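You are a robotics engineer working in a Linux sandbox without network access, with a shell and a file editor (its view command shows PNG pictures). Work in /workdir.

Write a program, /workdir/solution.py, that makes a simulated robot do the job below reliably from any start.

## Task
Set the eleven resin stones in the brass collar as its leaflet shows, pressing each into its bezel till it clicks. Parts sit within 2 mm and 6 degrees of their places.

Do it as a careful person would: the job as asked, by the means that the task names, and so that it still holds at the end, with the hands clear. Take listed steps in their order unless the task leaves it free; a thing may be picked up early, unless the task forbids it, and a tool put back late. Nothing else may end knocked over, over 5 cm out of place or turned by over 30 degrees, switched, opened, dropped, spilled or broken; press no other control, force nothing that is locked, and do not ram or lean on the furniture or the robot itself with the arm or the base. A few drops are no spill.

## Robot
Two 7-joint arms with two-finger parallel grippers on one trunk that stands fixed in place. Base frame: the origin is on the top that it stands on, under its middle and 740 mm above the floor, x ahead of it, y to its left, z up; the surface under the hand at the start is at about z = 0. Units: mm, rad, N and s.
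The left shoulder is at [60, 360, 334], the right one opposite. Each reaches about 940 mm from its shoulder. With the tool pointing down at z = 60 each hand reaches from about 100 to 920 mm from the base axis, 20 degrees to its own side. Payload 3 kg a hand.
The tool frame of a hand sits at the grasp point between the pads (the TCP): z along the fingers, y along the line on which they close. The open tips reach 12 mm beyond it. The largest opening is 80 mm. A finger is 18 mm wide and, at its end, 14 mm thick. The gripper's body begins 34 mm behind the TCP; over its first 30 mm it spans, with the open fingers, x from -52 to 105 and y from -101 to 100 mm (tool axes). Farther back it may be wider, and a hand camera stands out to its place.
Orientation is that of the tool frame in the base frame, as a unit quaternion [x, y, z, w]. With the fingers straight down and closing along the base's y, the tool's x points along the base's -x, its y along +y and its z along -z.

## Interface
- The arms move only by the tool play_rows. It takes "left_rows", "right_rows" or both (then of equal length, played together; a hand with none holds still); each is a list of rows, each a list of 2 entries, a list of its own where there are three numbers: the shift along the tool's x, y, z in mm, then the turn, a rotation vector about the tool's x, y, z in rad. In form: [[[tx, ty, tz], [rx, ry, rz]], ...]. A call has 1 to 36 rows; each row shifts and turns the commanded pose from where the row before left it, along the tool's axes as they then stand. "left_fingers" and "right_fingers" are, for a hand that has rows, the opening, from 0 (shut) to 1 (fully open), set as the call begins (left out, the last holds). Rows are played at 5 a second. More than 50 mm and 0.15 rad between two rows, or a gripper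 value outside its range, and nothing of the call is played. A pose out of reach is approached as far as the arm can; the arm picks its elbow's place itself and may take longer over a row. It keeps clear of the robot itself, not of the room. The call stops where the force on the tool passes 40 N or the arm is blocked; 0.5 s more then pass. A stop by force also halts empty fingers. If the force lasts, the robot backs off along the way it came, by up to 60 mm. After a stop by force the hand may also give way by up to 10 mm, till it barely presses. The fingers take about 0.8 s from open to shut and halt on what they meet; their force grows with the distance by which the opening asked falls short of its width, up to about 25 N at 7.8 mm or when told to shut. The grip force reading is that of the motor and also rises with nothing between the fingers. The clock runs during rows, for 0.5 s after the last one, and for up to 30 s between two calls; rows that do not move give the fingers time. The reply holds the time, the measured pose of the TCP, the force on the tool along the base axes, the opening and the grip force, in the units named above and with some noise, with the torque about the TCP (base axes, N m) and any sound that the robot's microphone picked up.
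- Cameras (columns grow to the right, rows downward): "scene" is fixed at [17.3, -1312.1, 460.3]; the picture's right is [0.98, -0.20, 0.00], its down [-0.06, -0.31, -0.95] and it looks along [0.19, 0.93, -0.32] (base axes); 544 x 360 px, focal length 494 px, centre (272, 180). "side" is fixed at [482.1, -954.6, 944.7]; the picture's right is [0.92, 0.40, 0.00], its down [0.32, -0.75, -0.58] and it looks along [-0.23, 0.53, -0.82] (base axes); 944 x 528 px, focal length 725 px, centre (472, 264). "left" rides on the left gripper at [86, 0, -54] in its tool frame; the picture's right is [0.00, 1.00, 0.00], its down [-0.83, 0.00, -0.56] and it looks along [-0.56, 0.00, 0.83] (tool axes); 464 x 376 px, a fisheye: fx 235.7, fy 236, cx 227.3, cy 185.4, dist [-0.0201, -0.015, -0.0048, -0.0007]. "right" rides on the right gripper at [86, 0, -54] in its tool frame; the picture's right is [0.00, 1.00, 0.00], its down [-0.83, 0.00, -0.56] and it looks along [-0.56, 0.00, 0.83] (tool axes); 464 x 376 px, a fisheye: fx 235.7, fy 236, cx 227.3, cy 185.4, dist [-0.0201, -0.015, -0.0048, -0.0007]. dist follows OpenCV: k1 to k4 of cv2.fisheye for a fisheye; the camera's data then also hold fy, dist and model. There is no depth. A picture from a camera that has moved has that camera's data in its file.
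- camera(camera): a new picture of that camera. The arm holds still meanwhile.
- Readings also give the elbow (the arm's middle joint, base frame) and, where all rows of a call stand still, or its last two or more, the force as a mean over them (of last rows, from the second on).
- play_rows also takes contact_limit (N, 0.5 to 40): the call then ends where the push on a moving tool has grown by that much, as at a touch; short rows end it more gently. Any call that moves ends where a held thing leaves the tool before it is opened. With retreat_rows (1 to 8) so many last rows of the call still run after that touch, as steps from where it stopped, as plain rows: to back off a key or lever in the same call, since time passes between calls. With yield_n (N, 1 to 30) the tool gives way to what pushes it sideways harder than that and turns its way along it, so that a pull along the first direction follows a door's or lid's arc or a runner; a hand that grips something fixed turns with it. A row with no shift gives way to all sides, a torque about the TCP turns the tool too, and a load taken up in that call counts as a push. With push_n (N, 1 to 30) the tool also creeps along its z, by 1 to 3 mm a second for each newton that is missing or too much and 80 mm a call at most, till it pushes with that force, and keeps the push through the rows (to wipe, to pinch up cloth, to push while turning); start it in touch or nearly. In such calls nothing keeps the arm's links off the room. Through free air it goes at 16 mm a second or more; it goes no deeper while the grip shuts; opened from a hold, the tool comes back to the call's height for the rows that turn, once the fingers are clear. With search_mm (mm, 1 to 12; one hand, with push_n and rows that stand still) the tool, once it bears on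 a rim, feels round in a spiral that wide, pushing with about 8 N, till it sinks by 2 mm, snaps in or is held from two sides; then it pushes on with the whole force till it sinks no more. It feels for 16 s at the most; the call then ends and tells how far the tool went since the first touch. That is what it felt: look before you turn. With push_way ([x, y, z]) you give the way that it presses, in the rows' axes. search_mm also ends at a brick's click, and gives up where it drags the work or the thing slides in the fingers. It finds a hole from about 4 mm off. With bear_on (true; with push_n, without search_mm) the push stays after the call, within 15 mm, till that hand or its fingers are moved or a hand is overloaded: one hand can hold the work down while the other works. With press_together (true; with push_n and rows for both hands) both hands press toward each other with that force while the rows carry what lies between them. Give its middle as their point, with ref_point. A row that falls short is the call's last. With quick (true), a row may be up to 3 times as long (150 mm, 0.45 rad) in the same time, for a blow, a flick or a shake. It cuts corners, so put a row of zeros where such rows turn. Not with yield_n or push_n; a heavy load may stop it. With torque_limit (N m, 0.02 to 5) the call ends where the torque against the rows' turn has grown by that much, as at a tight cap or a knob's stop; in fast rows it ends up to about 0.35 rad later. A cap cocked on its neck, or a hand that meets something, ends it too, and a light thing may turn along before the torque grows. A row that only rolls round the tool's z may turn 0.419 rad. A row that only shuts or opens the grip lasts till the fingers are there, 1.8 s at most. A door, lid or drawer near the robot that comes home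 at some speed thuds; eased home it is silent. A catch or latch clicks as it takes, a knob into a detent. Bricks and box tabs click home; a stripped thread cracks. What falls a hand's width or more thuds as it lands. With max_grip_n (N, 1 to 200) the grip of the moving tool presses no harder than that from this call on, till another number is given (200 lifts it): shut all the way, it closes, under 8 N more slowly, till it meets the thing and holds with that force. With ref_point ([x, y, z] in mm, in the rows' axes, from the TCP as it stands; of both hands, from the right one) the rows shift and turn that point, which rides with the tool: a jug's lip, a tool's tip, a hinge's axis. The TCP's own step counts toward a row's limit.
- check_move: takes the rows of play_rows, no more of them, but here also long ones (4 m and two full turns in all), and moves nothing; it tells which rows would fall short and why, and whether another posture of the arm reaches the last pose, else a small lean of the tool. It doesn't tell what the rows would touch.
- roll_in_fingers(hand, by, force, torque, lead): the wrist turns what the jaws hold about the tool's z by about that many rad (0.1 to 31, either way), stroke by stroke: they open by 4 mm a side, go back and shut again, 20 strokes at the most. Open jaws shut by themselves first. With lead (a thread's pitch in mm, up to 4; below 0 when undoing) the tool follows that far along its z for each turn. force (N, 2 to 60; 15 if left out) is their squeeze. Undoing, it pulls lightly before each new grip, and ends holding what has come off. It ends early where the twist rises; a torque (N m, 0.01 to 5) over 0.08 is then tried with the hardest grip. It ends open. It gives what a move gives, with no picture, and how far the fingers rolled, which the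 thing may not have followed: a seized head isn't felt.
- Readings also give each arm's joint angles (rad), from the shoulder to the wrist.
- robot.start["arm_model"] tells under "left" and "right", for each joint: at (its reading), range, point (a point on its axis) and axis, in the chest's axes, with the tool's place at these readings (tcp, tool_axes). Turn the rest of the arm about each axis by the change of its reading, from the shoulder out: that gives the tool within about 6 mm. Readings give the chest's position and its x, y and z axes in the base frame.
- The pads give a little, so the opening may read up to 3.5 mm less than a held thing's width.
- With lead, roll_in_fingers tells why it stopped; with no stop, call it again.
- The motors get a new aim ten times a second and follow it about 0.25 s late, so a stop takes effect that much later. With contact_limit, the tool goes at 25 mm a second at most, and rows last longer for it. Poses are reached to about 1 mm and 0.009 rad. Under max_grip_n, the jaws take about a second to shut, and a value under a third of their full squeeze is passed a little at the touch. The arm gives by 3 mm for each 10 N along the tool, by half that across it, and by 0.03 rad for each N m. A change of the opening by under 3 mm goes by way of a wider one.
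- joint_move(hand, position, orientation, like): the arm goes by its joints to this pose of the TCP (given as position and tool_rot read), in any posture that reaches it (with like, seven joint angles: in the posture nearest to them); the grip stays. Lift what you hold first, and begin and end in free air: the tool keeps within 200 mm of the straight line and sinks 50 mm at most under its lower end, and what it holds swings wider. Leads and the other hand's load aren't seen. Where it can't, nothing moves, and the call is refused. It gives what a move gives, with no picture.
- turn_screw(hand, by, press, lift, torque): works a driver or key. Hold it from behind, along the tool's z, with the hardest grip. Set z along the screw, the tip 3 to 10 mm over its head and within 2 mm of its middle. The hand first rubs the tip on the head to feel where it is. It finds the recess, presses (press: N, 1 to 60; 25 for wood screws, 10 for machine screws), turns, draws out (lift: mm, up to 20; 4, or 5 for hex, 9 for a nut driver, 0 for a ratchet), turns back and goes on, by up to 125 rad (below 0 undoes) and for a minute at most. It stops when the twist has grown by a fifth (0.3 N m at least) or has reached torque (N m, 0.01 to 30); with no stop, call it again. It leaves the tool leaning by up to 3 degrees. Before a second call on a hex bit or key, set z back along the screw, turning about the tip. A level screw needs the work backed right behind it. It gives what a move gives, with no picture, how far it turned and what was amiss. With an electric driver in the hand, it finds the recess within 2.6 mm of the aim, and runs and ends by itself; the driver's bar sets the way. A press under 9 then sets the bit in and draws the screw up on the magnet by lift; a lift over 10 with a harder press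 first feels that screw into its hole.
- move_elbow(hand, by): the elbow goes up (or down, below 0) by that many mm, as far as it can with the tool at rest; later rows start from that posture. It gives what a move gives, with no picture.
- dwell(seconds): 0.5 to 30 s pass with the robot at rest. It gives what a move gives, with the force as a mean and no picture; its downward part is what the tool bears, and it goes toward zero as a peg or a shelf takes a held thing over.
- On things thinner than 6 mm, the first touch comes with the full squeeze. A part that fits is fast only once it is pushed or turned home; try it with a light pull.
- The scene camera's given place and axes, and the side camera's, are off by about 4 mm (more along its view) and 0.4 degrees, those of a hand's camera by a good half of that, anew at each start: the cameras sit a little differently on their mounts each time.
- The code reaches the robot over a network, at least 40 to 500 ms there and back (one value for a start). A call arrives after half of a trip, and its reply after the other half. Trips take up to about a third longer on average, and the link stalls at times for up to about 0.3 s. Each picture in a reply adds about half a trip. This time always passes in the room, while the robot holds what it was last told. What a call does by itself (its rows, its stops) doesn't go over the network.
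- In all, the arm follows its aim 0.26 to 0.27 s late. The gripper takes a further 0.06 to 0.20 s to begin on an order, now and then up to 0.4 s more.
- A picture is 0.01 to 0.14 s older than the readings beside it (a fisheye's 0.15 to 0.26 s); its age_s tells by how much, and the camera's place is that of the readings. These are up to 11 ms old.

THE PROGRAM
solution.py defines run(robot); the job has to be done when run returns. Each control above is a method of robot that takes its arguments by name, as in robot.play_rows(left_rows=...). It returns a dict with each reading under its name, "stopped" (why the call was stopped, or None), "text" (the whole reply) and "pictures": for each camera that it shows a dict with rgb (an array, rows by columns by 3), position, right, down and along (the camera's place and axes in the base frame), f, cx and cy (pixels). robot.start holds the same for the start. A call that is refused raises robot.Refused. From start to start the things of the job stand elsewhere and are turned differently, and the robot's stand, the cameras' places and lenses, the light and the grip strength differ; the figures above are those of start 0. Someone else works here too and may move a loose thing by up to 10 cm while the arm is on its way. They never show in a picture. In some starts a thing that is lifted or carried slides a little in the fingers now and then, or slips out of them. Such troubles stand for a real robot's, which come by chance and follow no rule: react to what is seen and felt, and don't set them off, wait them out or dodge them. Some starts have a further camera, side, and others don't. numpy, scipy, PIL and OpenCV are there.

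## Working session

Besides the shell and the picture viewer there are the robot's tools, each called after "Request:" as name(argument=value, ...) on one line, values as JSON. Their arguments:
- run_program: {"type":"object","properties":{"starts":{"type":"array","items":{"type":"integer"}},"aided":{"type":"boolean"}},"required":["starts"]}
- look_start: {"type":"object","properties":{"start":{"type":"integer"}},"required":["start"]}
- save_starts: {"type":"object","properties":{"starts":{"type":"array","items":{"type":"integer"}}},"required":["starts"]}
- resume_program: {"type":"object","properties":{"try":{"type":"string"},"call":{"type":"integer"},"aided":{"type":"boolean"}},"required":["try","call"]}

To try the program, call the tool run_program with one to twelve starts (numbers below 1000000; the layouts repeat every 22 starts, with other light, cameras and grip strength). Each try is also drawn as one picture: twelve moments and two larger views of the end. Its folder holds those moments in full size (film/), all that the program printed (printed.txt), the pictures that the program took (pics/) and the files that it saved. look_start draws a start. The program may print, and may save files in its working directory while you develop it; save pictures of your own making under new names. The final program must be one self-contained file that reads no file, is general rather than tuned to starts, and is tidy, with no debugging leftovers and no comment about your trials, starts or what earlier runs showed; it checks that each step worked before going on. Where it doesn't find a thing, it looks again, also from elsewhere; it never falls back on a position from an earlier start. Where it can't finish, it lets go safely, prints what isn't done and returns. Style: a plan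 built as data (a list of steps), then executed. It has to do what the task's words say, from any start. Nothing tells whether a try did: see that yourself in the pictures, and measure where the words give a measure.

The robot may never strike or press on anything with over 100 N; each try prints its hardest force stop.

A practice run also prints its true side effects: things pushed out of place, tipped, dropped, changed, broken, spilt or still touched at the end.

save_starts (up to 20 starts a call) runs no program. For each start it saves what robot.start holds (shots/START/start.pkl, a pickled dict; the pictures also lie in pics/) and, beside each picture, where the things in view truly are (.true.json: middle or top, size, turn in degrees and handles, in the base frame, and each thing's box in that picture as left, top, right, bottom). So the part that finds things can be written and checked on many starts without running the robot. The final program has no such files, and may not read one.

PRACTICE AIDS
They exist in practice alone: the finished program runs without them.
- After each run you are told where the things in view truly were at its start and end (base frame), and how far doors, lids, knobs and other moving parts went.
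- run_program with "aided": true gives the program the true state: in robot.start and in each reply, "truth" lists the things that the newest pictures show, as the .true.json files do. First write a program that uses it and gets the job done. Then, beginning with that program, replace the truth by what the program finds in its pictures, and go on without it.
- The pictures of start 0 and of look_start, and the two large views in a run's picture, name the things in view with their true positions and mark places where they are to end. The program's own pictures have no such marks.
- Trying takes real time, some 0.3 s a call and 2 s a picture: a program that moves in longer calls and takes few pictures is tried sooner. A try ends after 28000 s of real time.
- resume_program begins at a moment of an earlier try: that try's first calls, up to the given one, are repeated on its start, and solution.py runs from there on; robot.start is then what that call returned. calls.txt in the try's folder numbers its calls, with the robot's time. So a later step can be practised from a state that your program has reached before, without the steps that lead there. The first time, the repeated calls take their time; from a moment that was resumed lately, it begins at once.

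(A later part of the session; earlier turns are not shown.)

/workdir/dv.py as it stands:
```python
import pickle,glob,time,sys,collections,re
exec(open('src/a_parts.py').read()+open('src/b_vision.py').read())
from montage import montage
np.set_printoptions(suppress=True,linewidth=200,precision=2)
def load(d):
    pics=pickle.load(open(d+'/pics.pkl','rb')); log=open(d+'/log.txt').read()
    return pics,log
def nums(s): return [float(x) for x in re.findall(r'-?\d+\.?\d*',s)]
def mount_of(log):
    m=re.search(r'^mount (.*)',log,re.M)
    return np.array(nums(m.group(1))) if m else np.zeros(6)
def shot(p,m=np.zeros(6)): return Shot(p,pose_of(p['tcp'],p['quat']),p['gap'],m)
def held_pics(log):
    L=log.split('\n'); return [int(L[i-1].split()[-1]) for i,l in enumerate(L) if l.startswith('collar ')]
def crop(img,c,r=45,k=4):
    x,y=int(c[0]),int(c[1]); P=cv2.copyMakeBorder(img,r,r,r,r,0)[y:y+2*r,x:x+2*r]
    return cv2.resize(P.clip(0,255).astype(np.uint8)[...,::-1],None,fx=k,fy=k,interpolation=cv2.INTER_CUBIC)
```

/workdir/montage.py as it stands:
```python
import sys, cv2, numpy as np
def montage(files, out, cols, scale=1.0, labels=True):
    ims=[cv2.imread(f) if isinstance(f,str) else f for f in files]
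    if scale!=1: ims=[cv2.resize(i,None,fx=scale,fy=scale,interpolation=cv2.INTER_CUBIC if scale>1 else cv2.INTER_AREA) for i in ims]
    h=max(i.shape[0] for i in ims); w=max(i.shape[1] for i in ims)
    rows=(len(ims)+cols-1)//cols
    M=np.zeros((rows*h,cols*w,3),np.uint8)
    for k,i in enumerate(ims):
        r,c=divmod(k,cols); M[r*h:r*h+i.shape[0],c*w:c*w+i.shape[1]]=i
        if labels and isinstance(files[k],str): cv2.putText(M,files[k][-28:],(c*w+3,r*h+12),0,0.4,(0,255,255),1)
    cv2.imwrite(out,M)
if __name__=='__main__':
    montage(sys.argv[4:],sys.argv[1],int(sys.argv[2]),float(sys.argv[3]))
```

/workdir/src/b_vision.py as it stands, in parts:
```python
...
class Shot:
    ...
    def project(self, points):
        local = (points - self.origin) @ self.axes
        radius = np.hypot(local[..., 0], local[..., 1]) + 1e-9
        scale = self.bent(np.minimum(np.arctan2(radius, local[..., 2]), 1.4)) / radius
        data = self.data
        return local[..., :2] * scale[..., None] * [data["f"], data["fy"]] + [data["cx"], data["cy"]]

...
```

```bash
cd /workdir && sed -n 28,92p runs/016_start28/log.txt | cut -c1-260; echo ......; sed -n 160,180p runs/016_start28/log.txt | cut -c1-300
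```

```text
  #28 picture 4
  #30 rows=13 t43 [ 360.1 -561.9  207.4   -0.2   25.     0.1] F[ 0.2 -0.6 -0. ] g79.6 q3 -0.3 
  #31 rows=1 t44 [ 360.2 -561.7  207.4   -0.2   25.     0.1] F[ 0.  -0.2  0.1] g79.6 q3 -0.3 
  #32 picture 5
calibrated [ 299.5 -390.     1.3] 0.03 296.20
mount 0.88 0.63 -1.29 -0.13 0.08 -0.32
===== find the stones 0
  #34 rows=4 t45 [ 365.5 -559.9  204.7   -0.2   25.     0.1] F[ 0.1 -0.1 -0.3] g79.6 q3 -0.3 
  #35 rows=1 t46 [ 365.5 -559.9  204.7   -0.2   25.     0.1] F[-0.1  0.4  0.2] g79.6 q3 -0.3 
  #36 picture 6
saw ['te[ 360.  -638.6]46/0.98', 'or[ 307.  -590.9]37/1.00', 'pu[ 331.4 -540.9]39/1.00', 're[ 202.  -518.7]3/1.00', 'bl[ 175.9 -578.8]-4/1.00'] of 11
  #38 rows=8 t49 [ 356.8 -389.7  206.2   -0.1   25.     0.1] F[-0.1  0.7  0. ] g79.6 q3 -0.1 
  #39 rows=1 t50 [ 356.8 -389.8  206.2   -0.1   25.     0.1] F[-0.3  0.2  0.1] g79.6 q3 -0.1 
  #40 picture 7
saw ['or[ 307.4 -591.8]39/0.98', 'or[ 143.7 -229. ]7/0.88', 'pu[ 331.6 -542.6]31/1.00', 'pu[ 245.2 -215.5]91/1.00', 're[ 400.6 -191.4]-6/1.00', 're[ 202.1 -520.1]-1/0.85', 'bl[ 176.1 -579.9]8/0.96', 'bl[ 176.9 -348.5]-7/1.00', 'gr[ 352.5 -234.9]23/0.98', 'gr[ 
  #42 rows=8 t53 [ 364.2 -221.4  206.3    0.2   25.    -0.1] F[-0.1  0.7 -0.1] g79.6 q3 0.1 
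  #43 rows=1 t54 [ 364.2 -221.5  206.3    0.2   25.    -0.1] F[ 0.2 -0.1  0. ] g79.6 q3 0.1 
  #44 picture 8
saw ['or[ 144.3 -230. ]3/0.90', 'pu[ 245.3 -216.9]98/1.00', 're[ 400.8 -192.5]-7/1.00', 'bl[ 177.7 -349.2]-2/0.96', 'gr[ 352.4 -236.2]29/1.00', 'gr[ 287.4 -163.1]40/1.00'] of 11
===== lay out the teal stones 0
===== lay out the orange stones 0
  #46 rows=12 t59 [ 160.9 -201.8   66.1   57.    35.1    0.1] F[-0.2  0.2 -0.6] g79.6 q3 0.5 
  #47 rows=1 t60 [ 161.  -201.8   66.2   57.    35.1    0.1] F[0.  0.2 0.1] g79.6 q3 0.5 
  #48 picture 9
saw ['bl[ 178.6 -350.6]0/0.67'] of 10
SETBACK the orange stone is not where it was
  #49 rows=4 fingers=1.0 t62 [ 161.  -201.8   66.2   57.    35.1    0.1] F[-0.3  0.1 -0. ] g79.6 q3 0.5 
  #51 rows=18 t66 [ 363.  -559.7  203.4   -0.1   25.    -0.1] F[-0.2 -0.6  0.2] g79.6 q3 -0.3 
  #52 rows=1 t67 [ 363.  -559.6  203.4   -0.1   25.    -0.1] F[ 0.1 -0.  -0.1] g79.6 q3 -0.3 
  #53 picture 10
saw ['te[ 360.  -638.5]46/0.98', 'or[ 307.1 -591. ]37/1.00', 'pu[ 331.5 -540.8]37/1.00', 're[ 202.  -518.7]2/1.00', 'bl[ 175.9 -578.9]-5/1.00'] of 11
  #55 rows=8 t70 [ 353.8 -391.5  206.1   -0.1   25.    -0.1] F[0.  0.6 0. ] g79.6 q3 -0.1 
  #56 rows=1 t71 [ 354.1 -390.8  206.3   -0.1   25.    -0.1] F[ 0.2 -0.   0.2] g79.6 q3 -0.1 
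  #57 picture 11
saw ['or[ 307.5 -591.7]36/1.00', 'or[ 144.9 -228.9]7/0.90', 'pu[ 331.5 -542.4]31/1.00', 'pu[ 245.5 -215.2]97/1.00', 're[ 400.8 -191.3]3/1.00', 're[ 202.5 -519.8]-2/0.92', 'bl[ 176.3 -579.6]8/0.98', 'bl[ 177.2 -348.3]-7/1.00', 'gr[ 352.7 -234.8]23/1.00', 'gr[ 2
  #59 rows=8 t74 [ 362.6 -219.7  208.6    0.1   25.     0.2] F[ 0.2  0.8 -0.1] g79.6 q3 0.1 
  #60 rows=1 t75 [ 362.6 -219.9  208.6    0.1   25.     0.2] F[ 0.  -0.2  0. ] g79.6 q3 0.1 
  #61 picture 12
saw ['or[ 144.7 -230.5]9/0.79', 'pu[ 245.4 -217. ]96/1.00', 're[ 401.  -192.8]1/1.00', 'bl[ 177.6 -349.6]-4/1.00', 'gr[ 353.  -236.2]27/0.96', 'gr[ 287.7 -163. ]41/1.00'] of 11
===== lay out the orange stones 1
  #63 rows=12 t79 [ 160.7 -205.3   65.6   57.1   34.9    0.1] F[-0.5  0.2 -0.1] g79.6 q3 0.5 
  #64 rows=1 t80 [ 160.8 -205.3   65.6   57.    35.1    0.1] F[-0.1 -0.2  0.1] g79.6 q3 0.5 
  #65 picture 13
saw ['bl[ 178.4 -349.6]3/0.77'] of 10
SETBACK the orange stone is not where it was
  #66 rows=4 fingers=1.0 t81 [ 160.8 -205.3   65.6   57.    35.1    0.1] F[ 0.1 -0.2 -0. ] g79.6 q3 0.5 
  #68 rows=18 t86 [ 367.6 -562.9  208.1   -0.1   25.1    0.1] F[-0.3 -0.2  0.3] g79.6 q3 -0.3 
  #69 rows=1 t86 [ 367.7 -562.7  208.    -0.1   25.1    0.1] F[-0.1 -0.1  0.1] g79.6 q3 -0.3 
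  #70 picture 14
saw ['te[ 360.2 -638.6]46/0.96', 'or[ 307.4 -591.1]37/1.00', 'pu[ 331.9 -540.8]36/1.00', 're[ 202.1 -518.6]3/1.00', 'bl[ 176.1 -578.7]-4/1.00'] of 11
  #72 rows=8 t89 [ 351.2 -387.3  206.7   -0.1   25.1    0.1] F[ 0.   1.  -0.1] g79.6 q3 -0.1 
  #73 rows=1 t90 [ 351.3 -387.4  206.7   -0.1   25.1    0.1] F[0.2 0.1 0.1] g79.6 q3 -0.1 
  #74 picture 15
saw ['or[ 307.5 -592. ]38/1.00', 'or[ 144.2 -228.5]3/0.92', 'pu[ 331.8 -542.5]32/1.00', 'pu[ 245.4 -215.7]96/1.00', 're[ 400.9 -191.3]2/1.00', 're[ 202.4 -520.1]0/0.98', 'bl[ 176.2 -580.1]1/0.94', 'bl[ 177.1 -348.5]-6/0.94', 'gr[ 352.8 -235.1]25/1.00', 'gr[ 28
  #76 rows=8 t94 [ 364.8 -218.   204.9    0.2   25.1    0. ] F[-0.1  0.8  0. ] g79.6 q3 0.2 
  #77 rows=1 t94 [ 364.7 -218.1  204.9    0.3   25.1    0.1] F[ 0.2 -0.2  0.1] g79.6 q3 0.2 
  #78 picture 16
saw ['or[ 144.5 -230.2]9/0.92', 'pu[ 245.5 -216.9]98/1.00', 're[ 400.8 -192.4]-0/1.00', 'bl[ 177.8 -349.2]-4/0.98', 'gr[ 352.6 -235.8]29/0.98', 'gr[ 287.4 -162.7]40/1.00'] of 11
===== lay out the orange stones 2
  #80 rows=12 t98 [ 164.9 -204.5   64.8   56.7   35.    -0.3] F[-0.1  0.3 -0.4] g79.6 q3 0.5 
  #81 rows=1 t99 [ 165.  -204.5   64.9   56.7   35.    -0.3] F[-0.4  0.  -0.1] g79.6 q3 0.5 
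  #82 picture 17
saw ['bl[ 178.4 -349.1]10/0.73'] of 10
SETBACK the orange stone is not where it was
  #83 rows=4 fingers=1.0 t101 [ 165.  -204.5   64.8   56.7   35.    -0.3] F[ 0.  -0.1  0.2] g79.6 q3 0.5 
......
===== lay out the blue stones 0
  #142 rows=14 t178 [ 218.3 -346.6   61.3    4.9   45.2   -0.2] F[-0.2  0.5 -0.3] g29.6 q3 -0.1 
  #143 rows=1 t179 [ 218.4 -346.7   61.3    4.9   45.2   -0.2] F[-0.1 -0.2 -0.3] g29.6 q3 -0.1 
  #144 picture 30
saw ['or[ 144.9 -229. ]4/0.67', 'bl[ 178.3 -348.9]1/0.94'] of 11
look blue [ 178.3 -348.9    1.3] minus truth [-1.7  0.1  1.3] 0.00 0.94
  #146 rows=8 fingers=1.0 t195 [ 228.5 -313.    65.8  -24.7   39.7    0.2] F[-0.1  0.1  0.1] g80.0 q3 -0.1 
  #147 rows=1 t195 [ 228.4 -313.1   65.7  -24.6   39.8    0.2] F[-0.1 -0.1  0. ] g80.0 q3 -0.1 
  #148 picture 31
saw ['or[ 144.5 -229.5]2/0.60', 'pu[ 246.6 -216. ]100/0.92', 'bl[ 177.8 -349.6]1/0.98'] of 11
look blue [ 177.8 -349.6    1.3] minus truth [-2.2 -0.6  1.3] 0.00 0.98
WAY Drag(offset=array([ 23.3,  48.7,  28. , -24.6,  40. ,   0. ]), shift=array([16.6, 61.8,  0. ]), height=13.0, lean=1.0)
  #149 rows=5 t197 [ 199.9 -300.9   31.7  -24.8   40.2    0.2] F[ 0.6 -0.1  0.3] g80.0 q3 0.0 
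  #150 rows=2 t198 [ 201.4 -301.1   33.2  -24.7   40.2   -0.4] F[ 0.  -0.2 -0.5] g80.0 q3 0.0 
  #151 rows=15 contact_limit=2 t202 [ 202.4 -300.8   27.7  -24.8   40.2    0.2] F[-0.1 -0.5 -0.6] g80.0 q3 0.0 stopped in row 12 (right hand): the force on the tool changed by as much as was asked; the commanded pose now lies on the row's li
  #152 rows=3 push_n=3.0 t203 [ 202.1 -300.5   27.3  -24.5   40.1   -0.1] F[ 0.8 -0.3  2.9] g80.0 q3 0.0 
  #153 rows=22 push_n=3.0 t205 [ 206.6 -280.9   27.3  -24.7   40.2   -0.3] F[ 0.1  0.  -0.1] g80.0 q3 0.1 stopped in row 9 (right hand): the force on the tool passed its limit at 40 N (the readings are from after the stop); the commande
SETBACK the hand was held up (stopped in row 9 (right hand): the force on the tool passed its limit at 40 N (the readings are from after the stop); the commanded pose is now the measured one)
  #154 rows=4 fingers=1.0 t206 [ 206.7 -280.9   27.4  -24.6   40.2   -0.3] F[-0.2 -0.1 -0. ] g80.0 q3 0.1 
  #155 rows=5 t208 [ 206.6 -280.8   66.1  -24.6   40.2   -0.3] F[0.1 0.2 0.6] g80.0 q3 0.0 
  #157 rows=14 t211 [ 363.  -559.2  205.3    0.1   25.3    0.1] F[ 0.3 -0.6  0.2] g80.0 q3 -0.3 
```

```bash
cd /workdir && sed -n 30,150p runs/016_start34/log.txt | cut -c1-250
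```

```text
  #31 rows=1 t44 [ 366.5 -563.   205.6   -0.2   25.    -0. ] F[-0.3  0.  -0.1] g79.9 q3 -0.3 
  #32 picture 5
calibrated [ 301.9 -390.8    1.3] 0.06 290.80
mount 0.30 -0.53 -0.68 -0.13 0.32 -0.07
===== find the stones 0
  #34 rows=4 t46 [ 367.3 -560.3  205.5   -0.2   25.    -0. ] F[-0.1 -0.  -0.1] g79.9 q3 -0.3 
  #35 rows=1 t46 [ 367.3 -560.4  205.4   -0.2   25.    -0. ] F[-0.   0.2  0. ] g79.9 q3 -0.3 
  #36 picture 6
saw ['te[ 177.9 -613.1]83/1.00', 'or[ 215.8 -497.8]16/1.00', 'pu[ 349.2 -560.3]31/1.00', 're[ 158.6 -537.7]-4/0.98', 'bl[ 306.  -659.1]6/1.00'] of 10
  #38 rows=8 t50 [ 355.2 -389.1  208.4    0.2   25.1    0.3] F[-0.1  0.6 -0.3] g79.9 q3 -0.1 
  #39 rows=1 t50 [ 355.3 -389.1  208.4    0.2   25.1    0.3] F[ 0.1 -0.  -0. ] g79.9 q3 -0.1 
  #40 picture 7
saw ['or[ 216.  -499.5]17/0.96', 'or[ 177.4 -351.4]34/0.90', 'pu[ 349.2 -562. ]27/1.00', 're[ 159.2 -538.6]-1/1.00', 'bl[ 319.5 -203.4]0/0.96', 'gr[ 364.2 -240.1]12/1.00', 'gr[ 277.6 -171.8]15/0.98'] of 11
  #42 rows=8 t53 [ 368.1 -220.3  203.8    0.1   25.2    0.1] F[ 0.   0.4 -0.1] g79.9 q3 0.1 
  #43 rows=1 t54 [ 368.2 -220.4  203.9    0.1   25.2    0.1] F[ 0.2 -0.1  0.3] g79.9 q3 0.1 
  #44 picture 8
saw ['or[ 177.5 -352.5]34/0.85', 'pu[ 116.6 -208.3]113/0.98', 'bl[ 319.8 -204.8]5/1.00', 'gr[ 364.1 -241.2]16/0.92', 'gr[ 278.  -173.1]12/1.00'] of 11
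===== lay out the teal stones 0
===== lay out the orange stones 0
  #46 rows=14 t59 [ 233.8 -515.8   71.5  -41.8   24.7   -0.2] F[-0.5 -1.   0. ] g79.9 q3 -0.4 
  #47 rows=1 t60 [ 233.9 -515.8   71.6  -41.8   24.7   -0.2] F[-0.1 -0.   0.3] g79.9 q3 -0.4 
  #48 picture 9
saw ['or[ 217.1 -498.2]16/1.00', 're[ 159.7 -537.7]-1/0.67'] of 11
look orange [ 217.1 -498.2    1.3] minus truth [ 1.1 -1.2  1.3] -0.77 1.00
  #50 rows=15 fingers=1.0 t75 [ 268.4 -524.5   65.7   43.5   30.2    0.3] F[ 0.2 -0.2  0.1] g79.9 q3 -0.3 
  #51 rows=1 t76 [ 268.4 -524.6   65.7   43.4   30.2    0.3] F[0.  0.2 0.3] g79.9 q3 -0.3 
  #52 picture 10
saw ['te[ 178.8 -612.9]78/0.75', 'or[ 217.1 -498.4]18/0.73', 're[ 159.6 -537.8]6/0.71', 'bl[ 306.5 -658.8]1/0.94'] of 11
look orange [ 217.1 -498.4    1.3] minus truth [ 1.1 -1.4  1.3] 0.94 0.73
WAY Drag(offset=array([ 36. , -40.3,  26.9,  43.7,  30. ,   0. ]), shift=array([-8. , 13.9,  0. ]), height=12.0, lean=1.0)
  #53 rows=5 t78 [ 252.3 -539.    31.5   44.    29.8   -0.4] F[-0.4 -1.2  0.5] g79.9 q3 -0.3 
  #54 rows=14 contact_limit=2 t81 [ 253.4 -538.6   26.7   43.6   30.     0.1] F[0.4 0.3 1. ] g79.9 q3 -0.3 stopped in row 13 (right hand): the force on the tool changed by as much as was asked; the commanded pose now lies on the row's li
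  #55 rows=3 push_n=3.0 t82 [ 253.4 -538.6   26.4   43.5   29.9    0.4] F[ 0.1 -0.1  2.9] g79.8 q3 -0.3 
  #56 rows=6 push_n=3.0 t84 [ 244.7 -525.    26.8   43.7   30.     0.2] F[0.1 0.9 2.4] g79.9 q3 -0.3 
  #57 rows=5 t85 [ 261.4 -509.6   65.3   43.6   30.1    0. ] F[0.2 0.2 0.6] g79.9 q3 -0.3 
  #58 rows=1 t86 [ 261.4 -509.6   65.3   43.6   30.1    0. ] F[ 0.   0.1 -0.1] g79.9 q3 -0.3 
  #59 picture 11
saw ['te[ 178.9 -612.5]77/0.79', 'or[ 210.4 -488.3]18/0.73', 're[ 159.9 -537.6]-10/0.62'] of 11
look orange [ 210.4 -488.3    1.3] minus truth [ 1.4 -1.3  1.3] 0.90 0.73
  #61 rows=10 t90 [ 215.7 -348.8   61.5    3.6   45.2    0. ] F[-0.1  0.6 -0. ] g79.9 q3 0.0 
  #62 rows=1 t90 [ 215.7 -348.8   61.5    3.6   45.2    0. ] F[ 0.3 -0.1  0.1] g79.9 q3 0.0 
  #63 picture 12
saw ['or[ 178.4 -351.7]35/1.00'] of 11
look orange [ 178.4 -351.7    1.3] minus truth [ 1.4 -0.7  1.3] -0.04 1.00
  #65 rows=8 fingers=1.0 t100 [ 231.2 -318.7   64.7  -25.9   40.1    0.1] F[-0.1 -0.1  0.2] g79.9 q3 0.0 
  #66 rows=1 t100 [ 231.3 -318.7   64.7  -25.9   40.1    0.1] F[ 0.  -0.1  0.1] g79.9 q3 0.0 
  #67 picture 13
saw ['or[ 177.8 -352. ]35/0.96'] of 11
look orange [ 177.8 -352.     1.3] minus truth [ 0.8 -1.   1.3] -0.08 0.96
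WAY Drag(offset=array([ 24.4,  48.2,  27. , -26. ,  40. ,   0. ]), shift=array([ 0., 96.,  0.]), height=12.0, lean=1.0)
  #68 rows=6 t103 [ 204.1 -302.7   30.7  -25.8   39.6   -0.2] F[-0.5  0.1  0.4] g79.9 q3 0.1 
  #69 rows=2 t104 [ 202.3 -303.8   31.7  -26.4   40.     0.2] F[-0.6  0.1 -0.6] g79.9 q3 0.1 
  #70 rows=14 contact_limit=2 t107 [ 201.3 -304.3   27.5  -25.8   40.1    0. ] F[-1.1 -0.5  0.5] g79.9 q3 0.1 
SETBACK the fingertip missed the orange stone
  #71 rows=4 fingers=1.0 t109 [ 201.3 -304.3   27.5  -25.8   40.1    0. ] F[-0.1 -0.2  0. ] g79.9 q3 0.1 
  #72 rows=5 t113 [ 201.  -303.4   65.4  -26.1   40.1   -0. ] F[0.2 0.3 0.4] g79.9 q3 -1.4 
  #74 rows=14 t116 [ 369.7 -561.5  204.1    0.4   25.    -0. ] F[ 0.3 -0.4  0.5] g79.9 q3 -1.7 
  #75 rows=1 t117 [ 369.7 -561.3  204.1    0.4   25.    -0. ] F[0.2 0.2 0.1] g79.9 q3 -1.7 
  #76 picture 14
saw ['te[ 177.9 -613.3]82/1.00', 'or[ 209.1 -488.1]16/1.00', 'pu[ 349.2 -560.5]32/1.00', 're[ 158.5 -537.9]-3/1.00', 'bl[ 306.1 -659.3]0/1.00'] of 11
  #78 rows=8 t120 [ 357.  -389.9  207.4   -0.2   25.1    0.2] F[-0.1  0.8 -0.2] g79.9 q3 -1.8 
  #79 rows=1 t121 [ 357.1 -390.1  207.3   -0.2   25.1    0.2] F[-0.   0.3  0.1] g79.9 q3 -1.8 
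  #80 picture 15
saw ['or[ 177.4 -351.5]34/1.00', 'pu[ 349.2 -561.9]27/0.98', 're[ 159.1 -538.5]-3/1.00', 'bl[ 319.2 -203.3]0/1.00', 'gr[ 364.1 -239.9]11/1.00', 'gr[ 277.8 -171.9]20/0.98'] of 10
  #82 rows=8 t124 [ 366.2 -221.9  206.7    0.3   25.1   -0.2] F[0.5 0.6 0.3] g79.9 q3 -1.8 
  #83 rows=1 t125 [ 366.2 -222.1  206.7    0.3   25.1   -0.2] F[-0.1 -0.3 -0.2] g79.9 q3 -1.8 
  #84 picture 16
saw ['or[ 177.6 -352.8]35/0.83', 'pu[ 117.3 -208.2]114/1.00', 'bl[ 319.8 -204.9]-1/1.00', 'gr[ 364.2 -241.6]13/0.85', 'gr[ 278.4 -173.4]16/0.88'] of 11
===== lay out the orange stones 1
  #86 rows=11 t129 [ 216.4 -348.9   60.1    3.3   44.9    0. ] F[ 0.  -0.3 -0.4] g79.9 q3 -1.3 
  #87 rows=1 t130 [ 216.5 -348.9   60.1    3.3   44.9    0. ] F[ 0.2 -0.1  0.2] g79.9 q3 -1.3 
  #88 picture 17
saw ['or[ 178.  -351.8]35/1.00'] of 11
look orange [ 178.  -351.8    1.3] minus truth [ 1.  -0.8  1.3] 0.15 1.00
  #90 rows=8 fingers=1.0 t139 [ 193.8 -298.5   62.   -15.9   42.6   -2.9] F[ 0.  -0.5 -0.6] g79.9 q3 -1.3 
  #91 rows=1 t140 [ 193.9 -298.5   62.   -15.9   42.6   -2.9] F[-0.3 -0.  -0.2] g79.9 q3 -1.3 
  #92 picture 18
saw ['pu[ 116.5 -207.2]115/0.81'] of 11
look orange [ 178.3 -353.1    1.3] minus truth [ 1.3 -2.1  1.3] 1.21 0.75
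WAY Drag(offset=array([ 16.5,  52.2,  24.1, -16. ,  42.5,  -3. ]), shift=array([ 0., 96.,  0.]), height=12.0, lean=0.0)
  #93 rows=5 t142 [ 194.7 -300.8   28.2  -15.9   42.6   -2.9] F[ 0.4  0.  -0.5] g79.9 q3 -1.2 
  #94 rows=13 contact_limit=2 t145 [ 194.9 -302.    24.5  -16.2   42.5   -3.1] F[0.4 0.6 0.2] g79.9 q3 -1.2 stopped in row 13 (right hand): the force on the tool changed by as much as was asked; the commanded pose now lies on the row's li
  #95 rows=3 push_n=3.0 t146 [ 195.  -302.    24.2  -16.4   42.4   -3.3] F[-0.1  0.5  2.4] g79.8 q3 -1.2 
  #96 rows=33 push_n=3.0 t153 [ 196.3 -207.2   17.8  -16.4   42.4   -2.9] F[ 1.  -3.1  4.6] g79.4 q3 -1.1 
  #97 rows=6 t155 [ 195.5 -205.4   68.   -16.4   42.4   -2.9] F[-0.2 -0.6  0.4] g79.9 q3 -1.4 
  #98 rows=1 t156 [ 195.6 -205.4   68.   -16.4   42.4   -2.9] F[ 0.1  0.3 -0.3] g79.9 q3 -1.4 
  #99 picture 19
saw ['pu[ 116.4 -207.7]113/0.88'] of 12
look orange [ 178.4 -328.3    1.3] minus truth [ 0.4 -3.3  1.3] 0.22 0.81
  #101 rows=6 fingers=1.0 t168 [ 224.2 -284.9   65.9  -15.    40.1   -0.2] F[ 0.2 -0.5  0.2] g79.9 q3 -1.4 
  #102 rows=1 t169 [ 224.2 -284.8   65.9  -14.9   40.1   -0.3] F[-0.1  0.1 -0.1] g79.9 q3 -1.4 
  #103 picture 20
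saw ['or[ 178.4 -327. ]35/1.00', 'pu[ 116.4 -207.5]115/0.90'] of 11
look orange [ 178.4 -327.     1.3] minus truth [ 0.4 -2.   1.3] 0.25 1.00
WAY Drag(offset=array([ 14.8,  51.9,  27. , -15. ,  40. ,   0. ]), shift=array([12.4, 46.4,  0. ]), height=12.0, lean=1.0)
  #104 rows=6 t171 [ 192.6 -274.1   31.6  -14.9   39.9    0.1] F[-0.1  0.1 -0.2] g79.9 q3 -1.2 
  #105 rows=2 t172 [ 193.2 -274.7   31.7  -14.9   39.9    0.1] F[-0.5 -0.3  0.1] g79.9 q3 -1.2 
  #106 rows=14 contact_limit=2 t175 [ 193.6 -276.    27.   -15.1   39.9    0. ] F[0.  0.3 1. ] g79.9 q3 -1.2 stopped in row 14 (right hand): the force on the tool changed by as much as was asked; the commanded pose now lies on the row's li
  #107 rows=3 push_n=3.0 t176 [ 193.6 -276.    26.7  -14.8   39.9   -0.3] F[-0.2  0.2  2.5] g79.8 q3 -1.2 
  #108 rows=17 push_n=3.0 t180 [ 205.5 -229.6   23.3  -14.9   39.9   -0. ] F[-0.7 -0.1  0. ] g79.9 q3 -1.2 
  #109 rows=6 t182 [ 239.8 -239.3   67.   -14.9   39.9    0.1] F[-1.4 -0.4 -0.3] g79.9 q3 -1.4 
  #110 rows=1 t183 [ 239.7 -239.3   67.   -14.9   39.9    0.1] F[-0.   0.  -0.1] g79.9 q3 -1.4 
  #111 picture 21
saw ['or[ 183.9 -305.5]36/0.92', 'pu[ 116.9 -207.7]112/0.92'] of 11
look orange [ 183.9 -305.5    1.3] minus truth [ 0.9 -1.5  1.3] 0.93 0.92
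  #113 rows=5 fingers=1.0 t192 [ 221.2 -257.6   65.2  -11.3   35.    -0.1] F[ 0.  -0.   0.1] g79.9 q3 -1.4 
  #114 rows=1 t193 [ 221.2 -257.6   65.2  -11.3   35.    -0.1] F[ 0.2 -0.1 -0.2] g79.9 q3 -1.4 
  #115 picture 22
saw ['or[ 184.2 -305.4]35/1.00', 'pu[ 116.6 -207.8]115/0.96'] of 11
look orange [ 184.2 -305.4    1.3] minus truth [ 1.2 -1.4  1.3] -0.14 1.00
WAY Drag(offset=array([ 10.1,  53.1,  27. , -11.3,  35. ,   0. ]), shift=array([ 8.3, 30.9,  0. ]), height=12.0, lean=1.0)
  #116 rows=5 t195 [ 194.6 -252.8   31.4  -11.3   35.    -0.1] F[1.  0.1 1. ] g79.9 q3 -1.2 
  #117 rows=14 contact_limit=2 t198 [ 193.3 -252.2   27.3  -11.3   35.    -0.1] F[1.7 0.3 0.1] g79.9 q3 -1.2 
SETBACK the fingertip missed the orange stone
  #118 rows=4 fingers=1.0 t200 [ 193.3 -252.2   27.3  -11.3   35.    -0.1] F[0.1 0.  0.2] g79.9 q3 -1.2 
  #119 rows=5 t201 [ 192.7 -252.6   65.5  -11.3   35.    -0.2] F[ 0.2 -0.1 -0.6] g79.9 q3 -1.5 
===== lay out the orange stones 2
SETBACK there is no close view of the orange stone
  #120 rows=4 fingers=1.0 t205 [ 192.7 -252.5   65.5  -11.3   35.    -0.1] F[ 0.1 -0.1  0.2] g79.9 q3 -1.5 
===== lay out the orange stones 3
SETBACK there is no close view of the orange stone
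```

```bash
cd /workdir && cat > /tmp/v1.py <<'E'
exec(open('dv.py').read())
pics,log=load('runs/016_start28'); m=mount_of(log)
ims=[cv2.resize(pics[i]['rgb'][...,::-1],None,fx=1.5,fy=1.5) for i in (8,9,30,31)]
cv2.imwrite('v/a.png',np.vstack([np.hstack(ims[:2]),np.hstack(ims[2:])]))
s=shot(pics[9],m)
px=s.project(np.array([144.3,-230,8]))
print(px)
x,y=px.astype(int)
print(s.rgb[y-20:y+21:5,x-20:x+21:10].astype(int).reshape(9,-1)); print(s.hue[y-20:y+21:5,x-20:x+21:5]); print(s.saturation[y-20:y+21:5,x-20:x+21:5])
E
python3 /tmp/v1.py
```

```text
[221.4  197.82]
[[53 41 27 45 33 19 49 36 22 47 32 18 54 41 25]
 [53 39 26 43 27 12 50 26  8 47 27 12 56 42 28]
 [50 38 25 43 22  6 59 33 15 39 20  7 53 39 26]
 [42 29 17 74 47 30 58 29  6 59 37 24 45 33 20]
 [46 31 16 62 34 14 58 30  7 70 43 28 39 27 16]
 [41 28 17 63 38 22 58 31 10 61 37 20 42 29 16]
 [43 31 19 65 43 34 58 29  8 53 31 13 45 34 21]
 [52 40 25 25 13  5 53 29  8 27 18  9 47 35 22]
 [52 41 28 30 22 12 33 20  8 36 28 17 49 38 26]]
[[31.88 31.97 31.47 30.16 30.26 31.76 29.12 31.17 32.46]
 [28.97 29.64 29.   26.47 25.86 26.52 26.46 26.06 30.29]
 [31.14 24.61 26.27 22.74 24.36 21.96 25.31 26.02 29.59]
 [29.12 23.18 22.36 24.19 26.22 22.41 21.82 26.47 30.52]
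 [28.84 22.52 24.29 25.42 26.43 25.77 21.75 23.68 29.14]
 [28.67 24.8  23.25 24.39 25.67 26.17 23.73 23.74 29.43]
 [29.37 29.5  16.27 15.24 25.42 24.71 26.75 26.8  30.9 ]
 [32.56 30.33 24.73  8.47 27.22 27.32 29.78 30.02 30.48]
 [32.72 33.05 34.51 26.86 28.76 34.5  34.49 32.92 32.15]]
[[0.42 0.44 0.48 0.48 0.46 0.52 0.52 0.47 0.46]
 [0.44 0.48 0.6  0.63 0.69 0.59 0.63 0.53 0.45]
 [0.45 0.59 0.68 0.52 0.64 0.44 0.67 0.56 0.45]
 [0.5  0.62 0.54 0.63 0.78 0.54 0.53 0.61 0.47]
 [0.56 0.69 0.68 0.67 0.75 0.82 0.55 0.6  0.49]
 [0.49 0.47 0.57 0.61 0.72 0.83 0.61 0.63 0.52]
 [0.46 0.54 0.43 0.57 0.73 0.63 0.65 0.53 0.47]
 [0.45 0.47 0.55 0.52 0.71 0.58 0.52 0.46 0.45]
 [0.4  0.41 0.46 0.52 0.58 0.46 0.42 0.43 0.41]]
```

View /workdir/v/a.png

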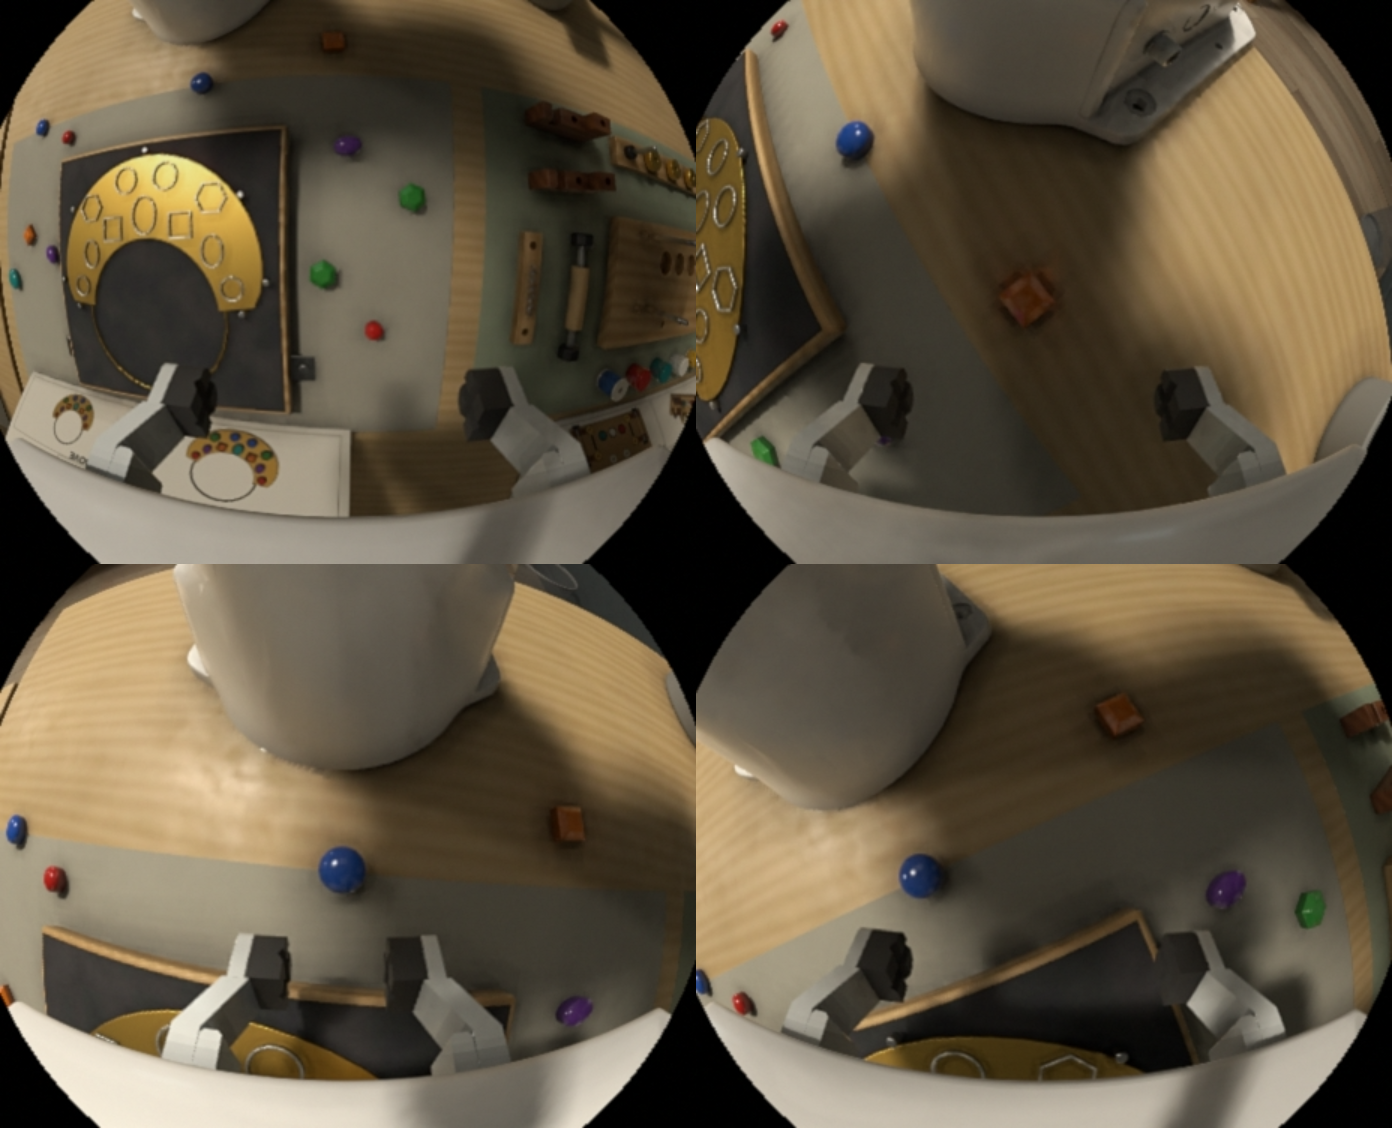

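```bash
cd /workdir && sed -n 222,236p runs/016_start25/log.txt | cut -c1-250; echo ...; sed -n 274,310p runs/016_start25/log.txt | cut -c1-250; echo ...; sed -n 402,436p runs/016_start25/log.txt | cut -c1-250
```

```text
  #183 rows=15 fingers=0.34 t332 [ 199.1 -245.    66.5   76.3   39.7   -0.2] F[ 0.3  0.2 -0. ] g26.6 q3 0.4 
  #184 rows=1 t333 [ 199.1 -245.    66.5   76.3   39.7   -0.2] F[-0. -0.  0.] g26.6 q3 0.4 
  #185 picture 32
saw ['or[ 281.8 -359. ]3/0.81', 'bl[ 189.3 -284. ]-0/0.98'] of 11
look blue [ 189.3 -284.     1.3] minus truth [-0.7 -2.   1.3] 0.00 0.98
WAY Grip(turn=np.float64(70.0), pitch=40, lean=1.0, play=3.0, height=3.0, lowest=0.0)
  #186 rows=3 t335 [ 191.4 -271.3   34.8   75.9   40.2   -0.1] F[-0.3 -0.5 -0.4] g26.6 q3 0.4 
  #187 rows=2 t336 [ 191.9 -270.5   32.7   76.4   40.1    0.3] F[-0.1  0.7  0.3] g26.6 q3 0.4 
  #188 rows=10 contact_limit=5 t339 [ 190.1 -281.6   19.7   75.8   40.2   -0.1] F[ 0.4 -0.4  0.4] g26.6 q3 0.3 
  #189 rows=4 fingers=0.0 t341 [ 190.2 -281.3   19.9   76.    39.9   -0.2] F[0.2 0.  0.6] g19.3 q3 0.3 
  #190 rows=7 t343 [ 199.8 -243.8   66.7   76.    39.9   -0.2] F[ 0.5 -0.6 -0.6] g19.3 q3 0.5 
  #192 rows=12 t347 [311.3   5.9  66.8  57.5  40.   -0. ] F[ 0.1  0.1 -0.5] g0.0 q3 0.4 stopped in row 11 (right hand): the held thing left the tool; the commanded pose is now the measured one
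SETBACK the arm stopped 25 mm short (stopped in row 11 (right hand): the held thing left the tool; the commanded pose is now the measured one)
  #193 rows=4 fingers=0.05 t349 [312.5   5.7  66.4  57.4  40.1  -0. ] F[-0.1 -0.1 -0. ] g4.2 q3 0.4 
  #195 rows=15 t353 [ 365.3 -362.9  207.2   -0.    25.     0.2] F[-0.1 -0.8  0.2] g4.2 q3 0.0 
...
saw ['pu[360.5  33.5]144/0.96', 're[364.2 -43. ]8/0.92', 'gr[418.9  -6. ]52/0.98'] of 11
look green [418.9  -6.    1.3] minus truth [-0.1 -1.   1.3] -0.10 0.98
===== set the middle teal stone 0
  #227 rows=17 fingers=0.37 t429 [ 385.6 -462.    67.4  -77.8   25.     0.1] F[-0.4 -0.8 -0. ] g30.1 q3 -0.1 
  #228 rows=1 t430 [ 385.6 -462.    67.3  -77.6   25.     0.2] F[ 0.  -0.1  0.1] g30.1 q3 -0.1 
  #229 picture 40
saw ['te[ 380.8 -438.3]107/0.98', 'or[ 281.3 -357.9]1/0.96', 'pu[ 351.1 -356.9]43/0.75', 're[ 281.1 -436.9]-24/0.83'] of 11
look teal [ 380.8 -438.3    1.3] minus truth [-0.2 -2.3  1.3] -0.23 0.98
WAY Grip(turn=np.float64(-180.0), pitch=25, lean=1.0, play=4.0, height=3.8, lowest=0.0)
  #230 rows=3 t432 [ 381.2 -442.7   33.5  -73.4   25.    -0.3] F[ 0.5 -0.2 -0.4] g30.1 q3 -0.1 
  #231 rows=2 t434 [ 382.3 -444.2   33.6  -72.9   25.2    0.1] F[-0.5  0.3  0.7] g30.1 q3 -0.1 
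  #232 rows=9 contact_limit=5 t436 [ 380.5 -436.5   21.2  -73.4   24.9    0.3] F[ 0.  0. -1.] g30.1 q3 -0.0 
  #233 rows=2 t438 [ 380.1 -437.1   20.3  -73.4   24.9   -0.4] F[ 0.  -1.4  0.3] g30.1 q3 -0.0 
  #234 rows=4 fingers=0.0 t440 [ 380.1 -437.1   20.3  -73.4   24.9   -0.4] F[ 0.1 -0.  -0.1] g19.9 q3 -0.0 
  #235 rows=6 t442 [ 385.6 -457.4   66.1  -73.4   24.9   -0.4] F[-0.5  0.2 -0.4] g19.9 q3 -0.1 
  #237 rows=13 t446 [ 299.1 -191.6   65.5    0.1   25.     0.4] F[ 0.1  0.9 -0.1] g19.9 q3 0.3 
  #238 rows=3 t447 [ 299.9 -191.1   51.5    0.1   24.8   -0.3] F[-0.5 -0.9  0. ] g19.9 q3 0.3 
  #239 rows=1 t448 [ 300.  -191.1   51.6    0.1   24.8   -0.3] F[-0.1 -0.1  0. ] g19.9 q3 0.3 
  #240 picture 41
collar [ 300.3 -191.5    1.3] -0.03 168.00
held [-1. -0.  0.] 0.24
expected teal [ 301.3 -191.2   32.6] minus truth [ 1.3 -0.2  0.6] 0.25 1.00
seen teal [ 300.3 -191.2   32.6] minus truth [ 0.3 -0.2  0.6] 0.25 0.24
SETBACK the teal stone sits askew in the fingers
  #241 rows=3 t450 [ 301.  -191.1   66.     0.1   24.8   -0.3] F[-1.4  0.6  1.3] g19.9 q3 0.3 
  #243 rows=13 t454 [ 362.7 -458.3   64.7  -74.3   25.1    0.1] F[ 0.4 -0.6  0. ] g19.9 q3 -0.1 
  #244 rows=1 t455 [ 362.8 -458.2   64.7  -74.3   25.1    0.1] F[-0.1 -0.1  0. ] g19.9 q3 -0.1 
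  #245 picture 42
saw ['or[ 280.8 -357.5]2/0.85', 'pu[ 351.3 -356.2]38/0.90', 're[ 280.9 -436.9]-15/0.77'] of 10
  #246 rows=4 t458 [ 360.9 -438.8   30.9  -74.7   24.8   -0.3] F[ 0.   0.7 -0.9] g19.9 q3 -0.1 
  #247 rows=24 contact_limit=3 t463 [ 361.3 -437.9   20.1   91.6   24.7   -0.3] F[-0.2 -0.1  2. ] g19.7 q3 -0.4 stopped in row 23 (right hand): the force on the tool changed by as much as was asked; the commanded pose now lies on the row's li
  #248 rows=4 fingers=0.37 t465 [ 361.3 -437.9   20.    91.7   24.8   -0.4] F[ 0.   0.1 -0. ] g29.5 q3 -0.4 
  #249 rows=6 t467 [ 359.  -417.    65.4   91.7   24.8   -0.4] F[-0.3  0.1  0.1] g29.5 q3 -0.4 
  #251 rows=15 t472 [ 365.  -361.5  206.2    0.3   25.3    0.1] F[-0.   0.1  0.1] g29.5 q3 -0.3 
  #252 rows=1 t473 [ 365.  -361.5  206.1    0.3   25.3    0.1] F[-0.2  0.  -0.1] g29.5 q3 -0.3 
  #253 picture 43
saw ['te[ 360.9 -440.9]87/1.00', 'or[ 281.1 -358.5]1/1.00', 'pu[ 351.5 -357.6]46/1.00', 're[ 280.5 -438. ]-1/1.00'] of 11
...
SET right orange
===== set the left purple stone 0
  #321 rows=20 fingers=0.3 t585 [379.7  20.7  64.9 -35.4  25.3  -0.3] F[ 0.1  0.2 -0. ] g23.6 q3 0.2 
  #322 rows=1 t586 [379.6  20.6  64.9 -35.3  25.3  -0.4] F[ 0.1 -0.1  0. ] g23.6 q3 0.2 
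  #323 picture 53
saw ['pu[361.3  32.5]144/1.00', 'gr[282.9  47.4]9/0.88'] of 8
look purple [361.3  32.5   1.3] minus truth [-0.7 -1.5  1.3] 0.79 1.00
WAY Grip(turn=np.float64(-180.0), pitch=25, lean=1.0, play=4.0, height=3.8, lowest=0.0)
  #324 rows=2 t589 [364.8  29.3  34.1 -36.2  24.8   0.3] F[-1.  -0.3 -0.1] g23.6 q3 0.2 
  #325 rows=2 t590 [366.2  29.5  33.7 -36.1  25.2  -0.3] F[-0.4  0.8 -1.2] g23.6 q3 0.2 
  #326 rows=9 contact_limit=5 t592 [360.1  32.1  20.3 -36.5  25.1   0. ] F[-1.  -0.2 -0.3] g23.6 q3 0.2 
  #327 rows=4 fingers=0.0 t594 [360.1  32.1  20.4 -36.5  25.1   0. ] F[0.1 0.1 0.2] g14.6 q3 0.2 
  #328 rows=6 t596 [377.   18.9  66.8 -36.4  25.1   0. ] F[-0.1 -0.2  0.2] g14.6 q3 0.2 
  #330 rows=8 t600 [ 330.3 -125.8   63.9    0.3   25.     0.4] F[-0.1 -0.5  0.1] g14.6 q3 0.1 
  #331 rows=3 t601 [ 330.4 -126.8   52.2    0.3   24.7   -0.4] F[ 0.2  0.1 -0.6] g14.6 q3 0.1 
  #332 rows=1 t602 [ 330.4 -126.8   52.2    0.3   24.7   -0.4] F[ 0.3 -0.2 -0.4] g14.6 q3 0.1 
  #333 picture 54
collar [ 299.6 -192.2    1.3] 0.20 231.00
held [-1.2  0.   0. ] 0.29
expected purple [ 331.3 -126.9   33.1] minus truth [1.3 0.1 1.1] 1.65 1.00
seen purple [ 330.  -126.9   33.1] minus truth [0.  0.1 1.1] 1.65 0.29
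SETBACK the purple stone sits askew in the fingers
  #334 rows=3 t604 [ 331.2 -127.1   65.5    0.3   24.7   -0.4] F[ 0.7 -0.4 -0.3] g14.6 q3 0.1 
  #336 rows=10 t608 [372.9  52.1  67.4  52.5  24.9   0.2] F[-0.1  0.4  0.1] g14.6 q3 0.2 
  #337 rows=1 t609 [372.9  52.   67.4  52.5  24.9   0.2] F[-0.2  0.3  0.1] g14.6 q3 0.2 
  #338 picture 55
saw ['re[365.3 -43.2]-8/0.90', 'bl[264.3 -47.3]-13/0.73', 'gr[419.2  -6.7]52/0.79', 'gr[282.6  48.5]9/0.58'] of 7
  #339 rows=4 t611 [362.8  35.7  29.1  52.9  25.1   0.2] F[ 0.1 -0.1  0. ] g14.6 q3 0.2 
  #340 rows=24 contact_limit=3 t617 [ 360.7   33.9   20.4 -137.2   25.2    0.1] F[-0.2 -0.5 -0.3] g14.6 q3 0.1 stopped in row 24 (right hand): the force on the tool changed by as much as was asked; the commanded pose now lies on the row's li
  #341 rows=4 fingers=0.3 t618 [ 360.4   34.2   20.5 -137.    25.2    0.1] F[ 0.2 -0.1  0.2] g24.5 q3 0.1 
  #342 rows=6 t620 [ 344.7   19.9   65.2 -137.    25.2    0.1] F[0.8 0.2 0.5] g24.5 q3 0.1 
SETBACK stones not in sight: purple
===== set the left purple stone 1
SETBACK the purple stone lies out of the hand's reach
  #343 rows=4 fingers=0.36 t646 [ 344.8   19.9   65.1 -137.    25.2    0.1] F[-0.  -0.1 -0.1] g28.2 q3 0.1 
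```

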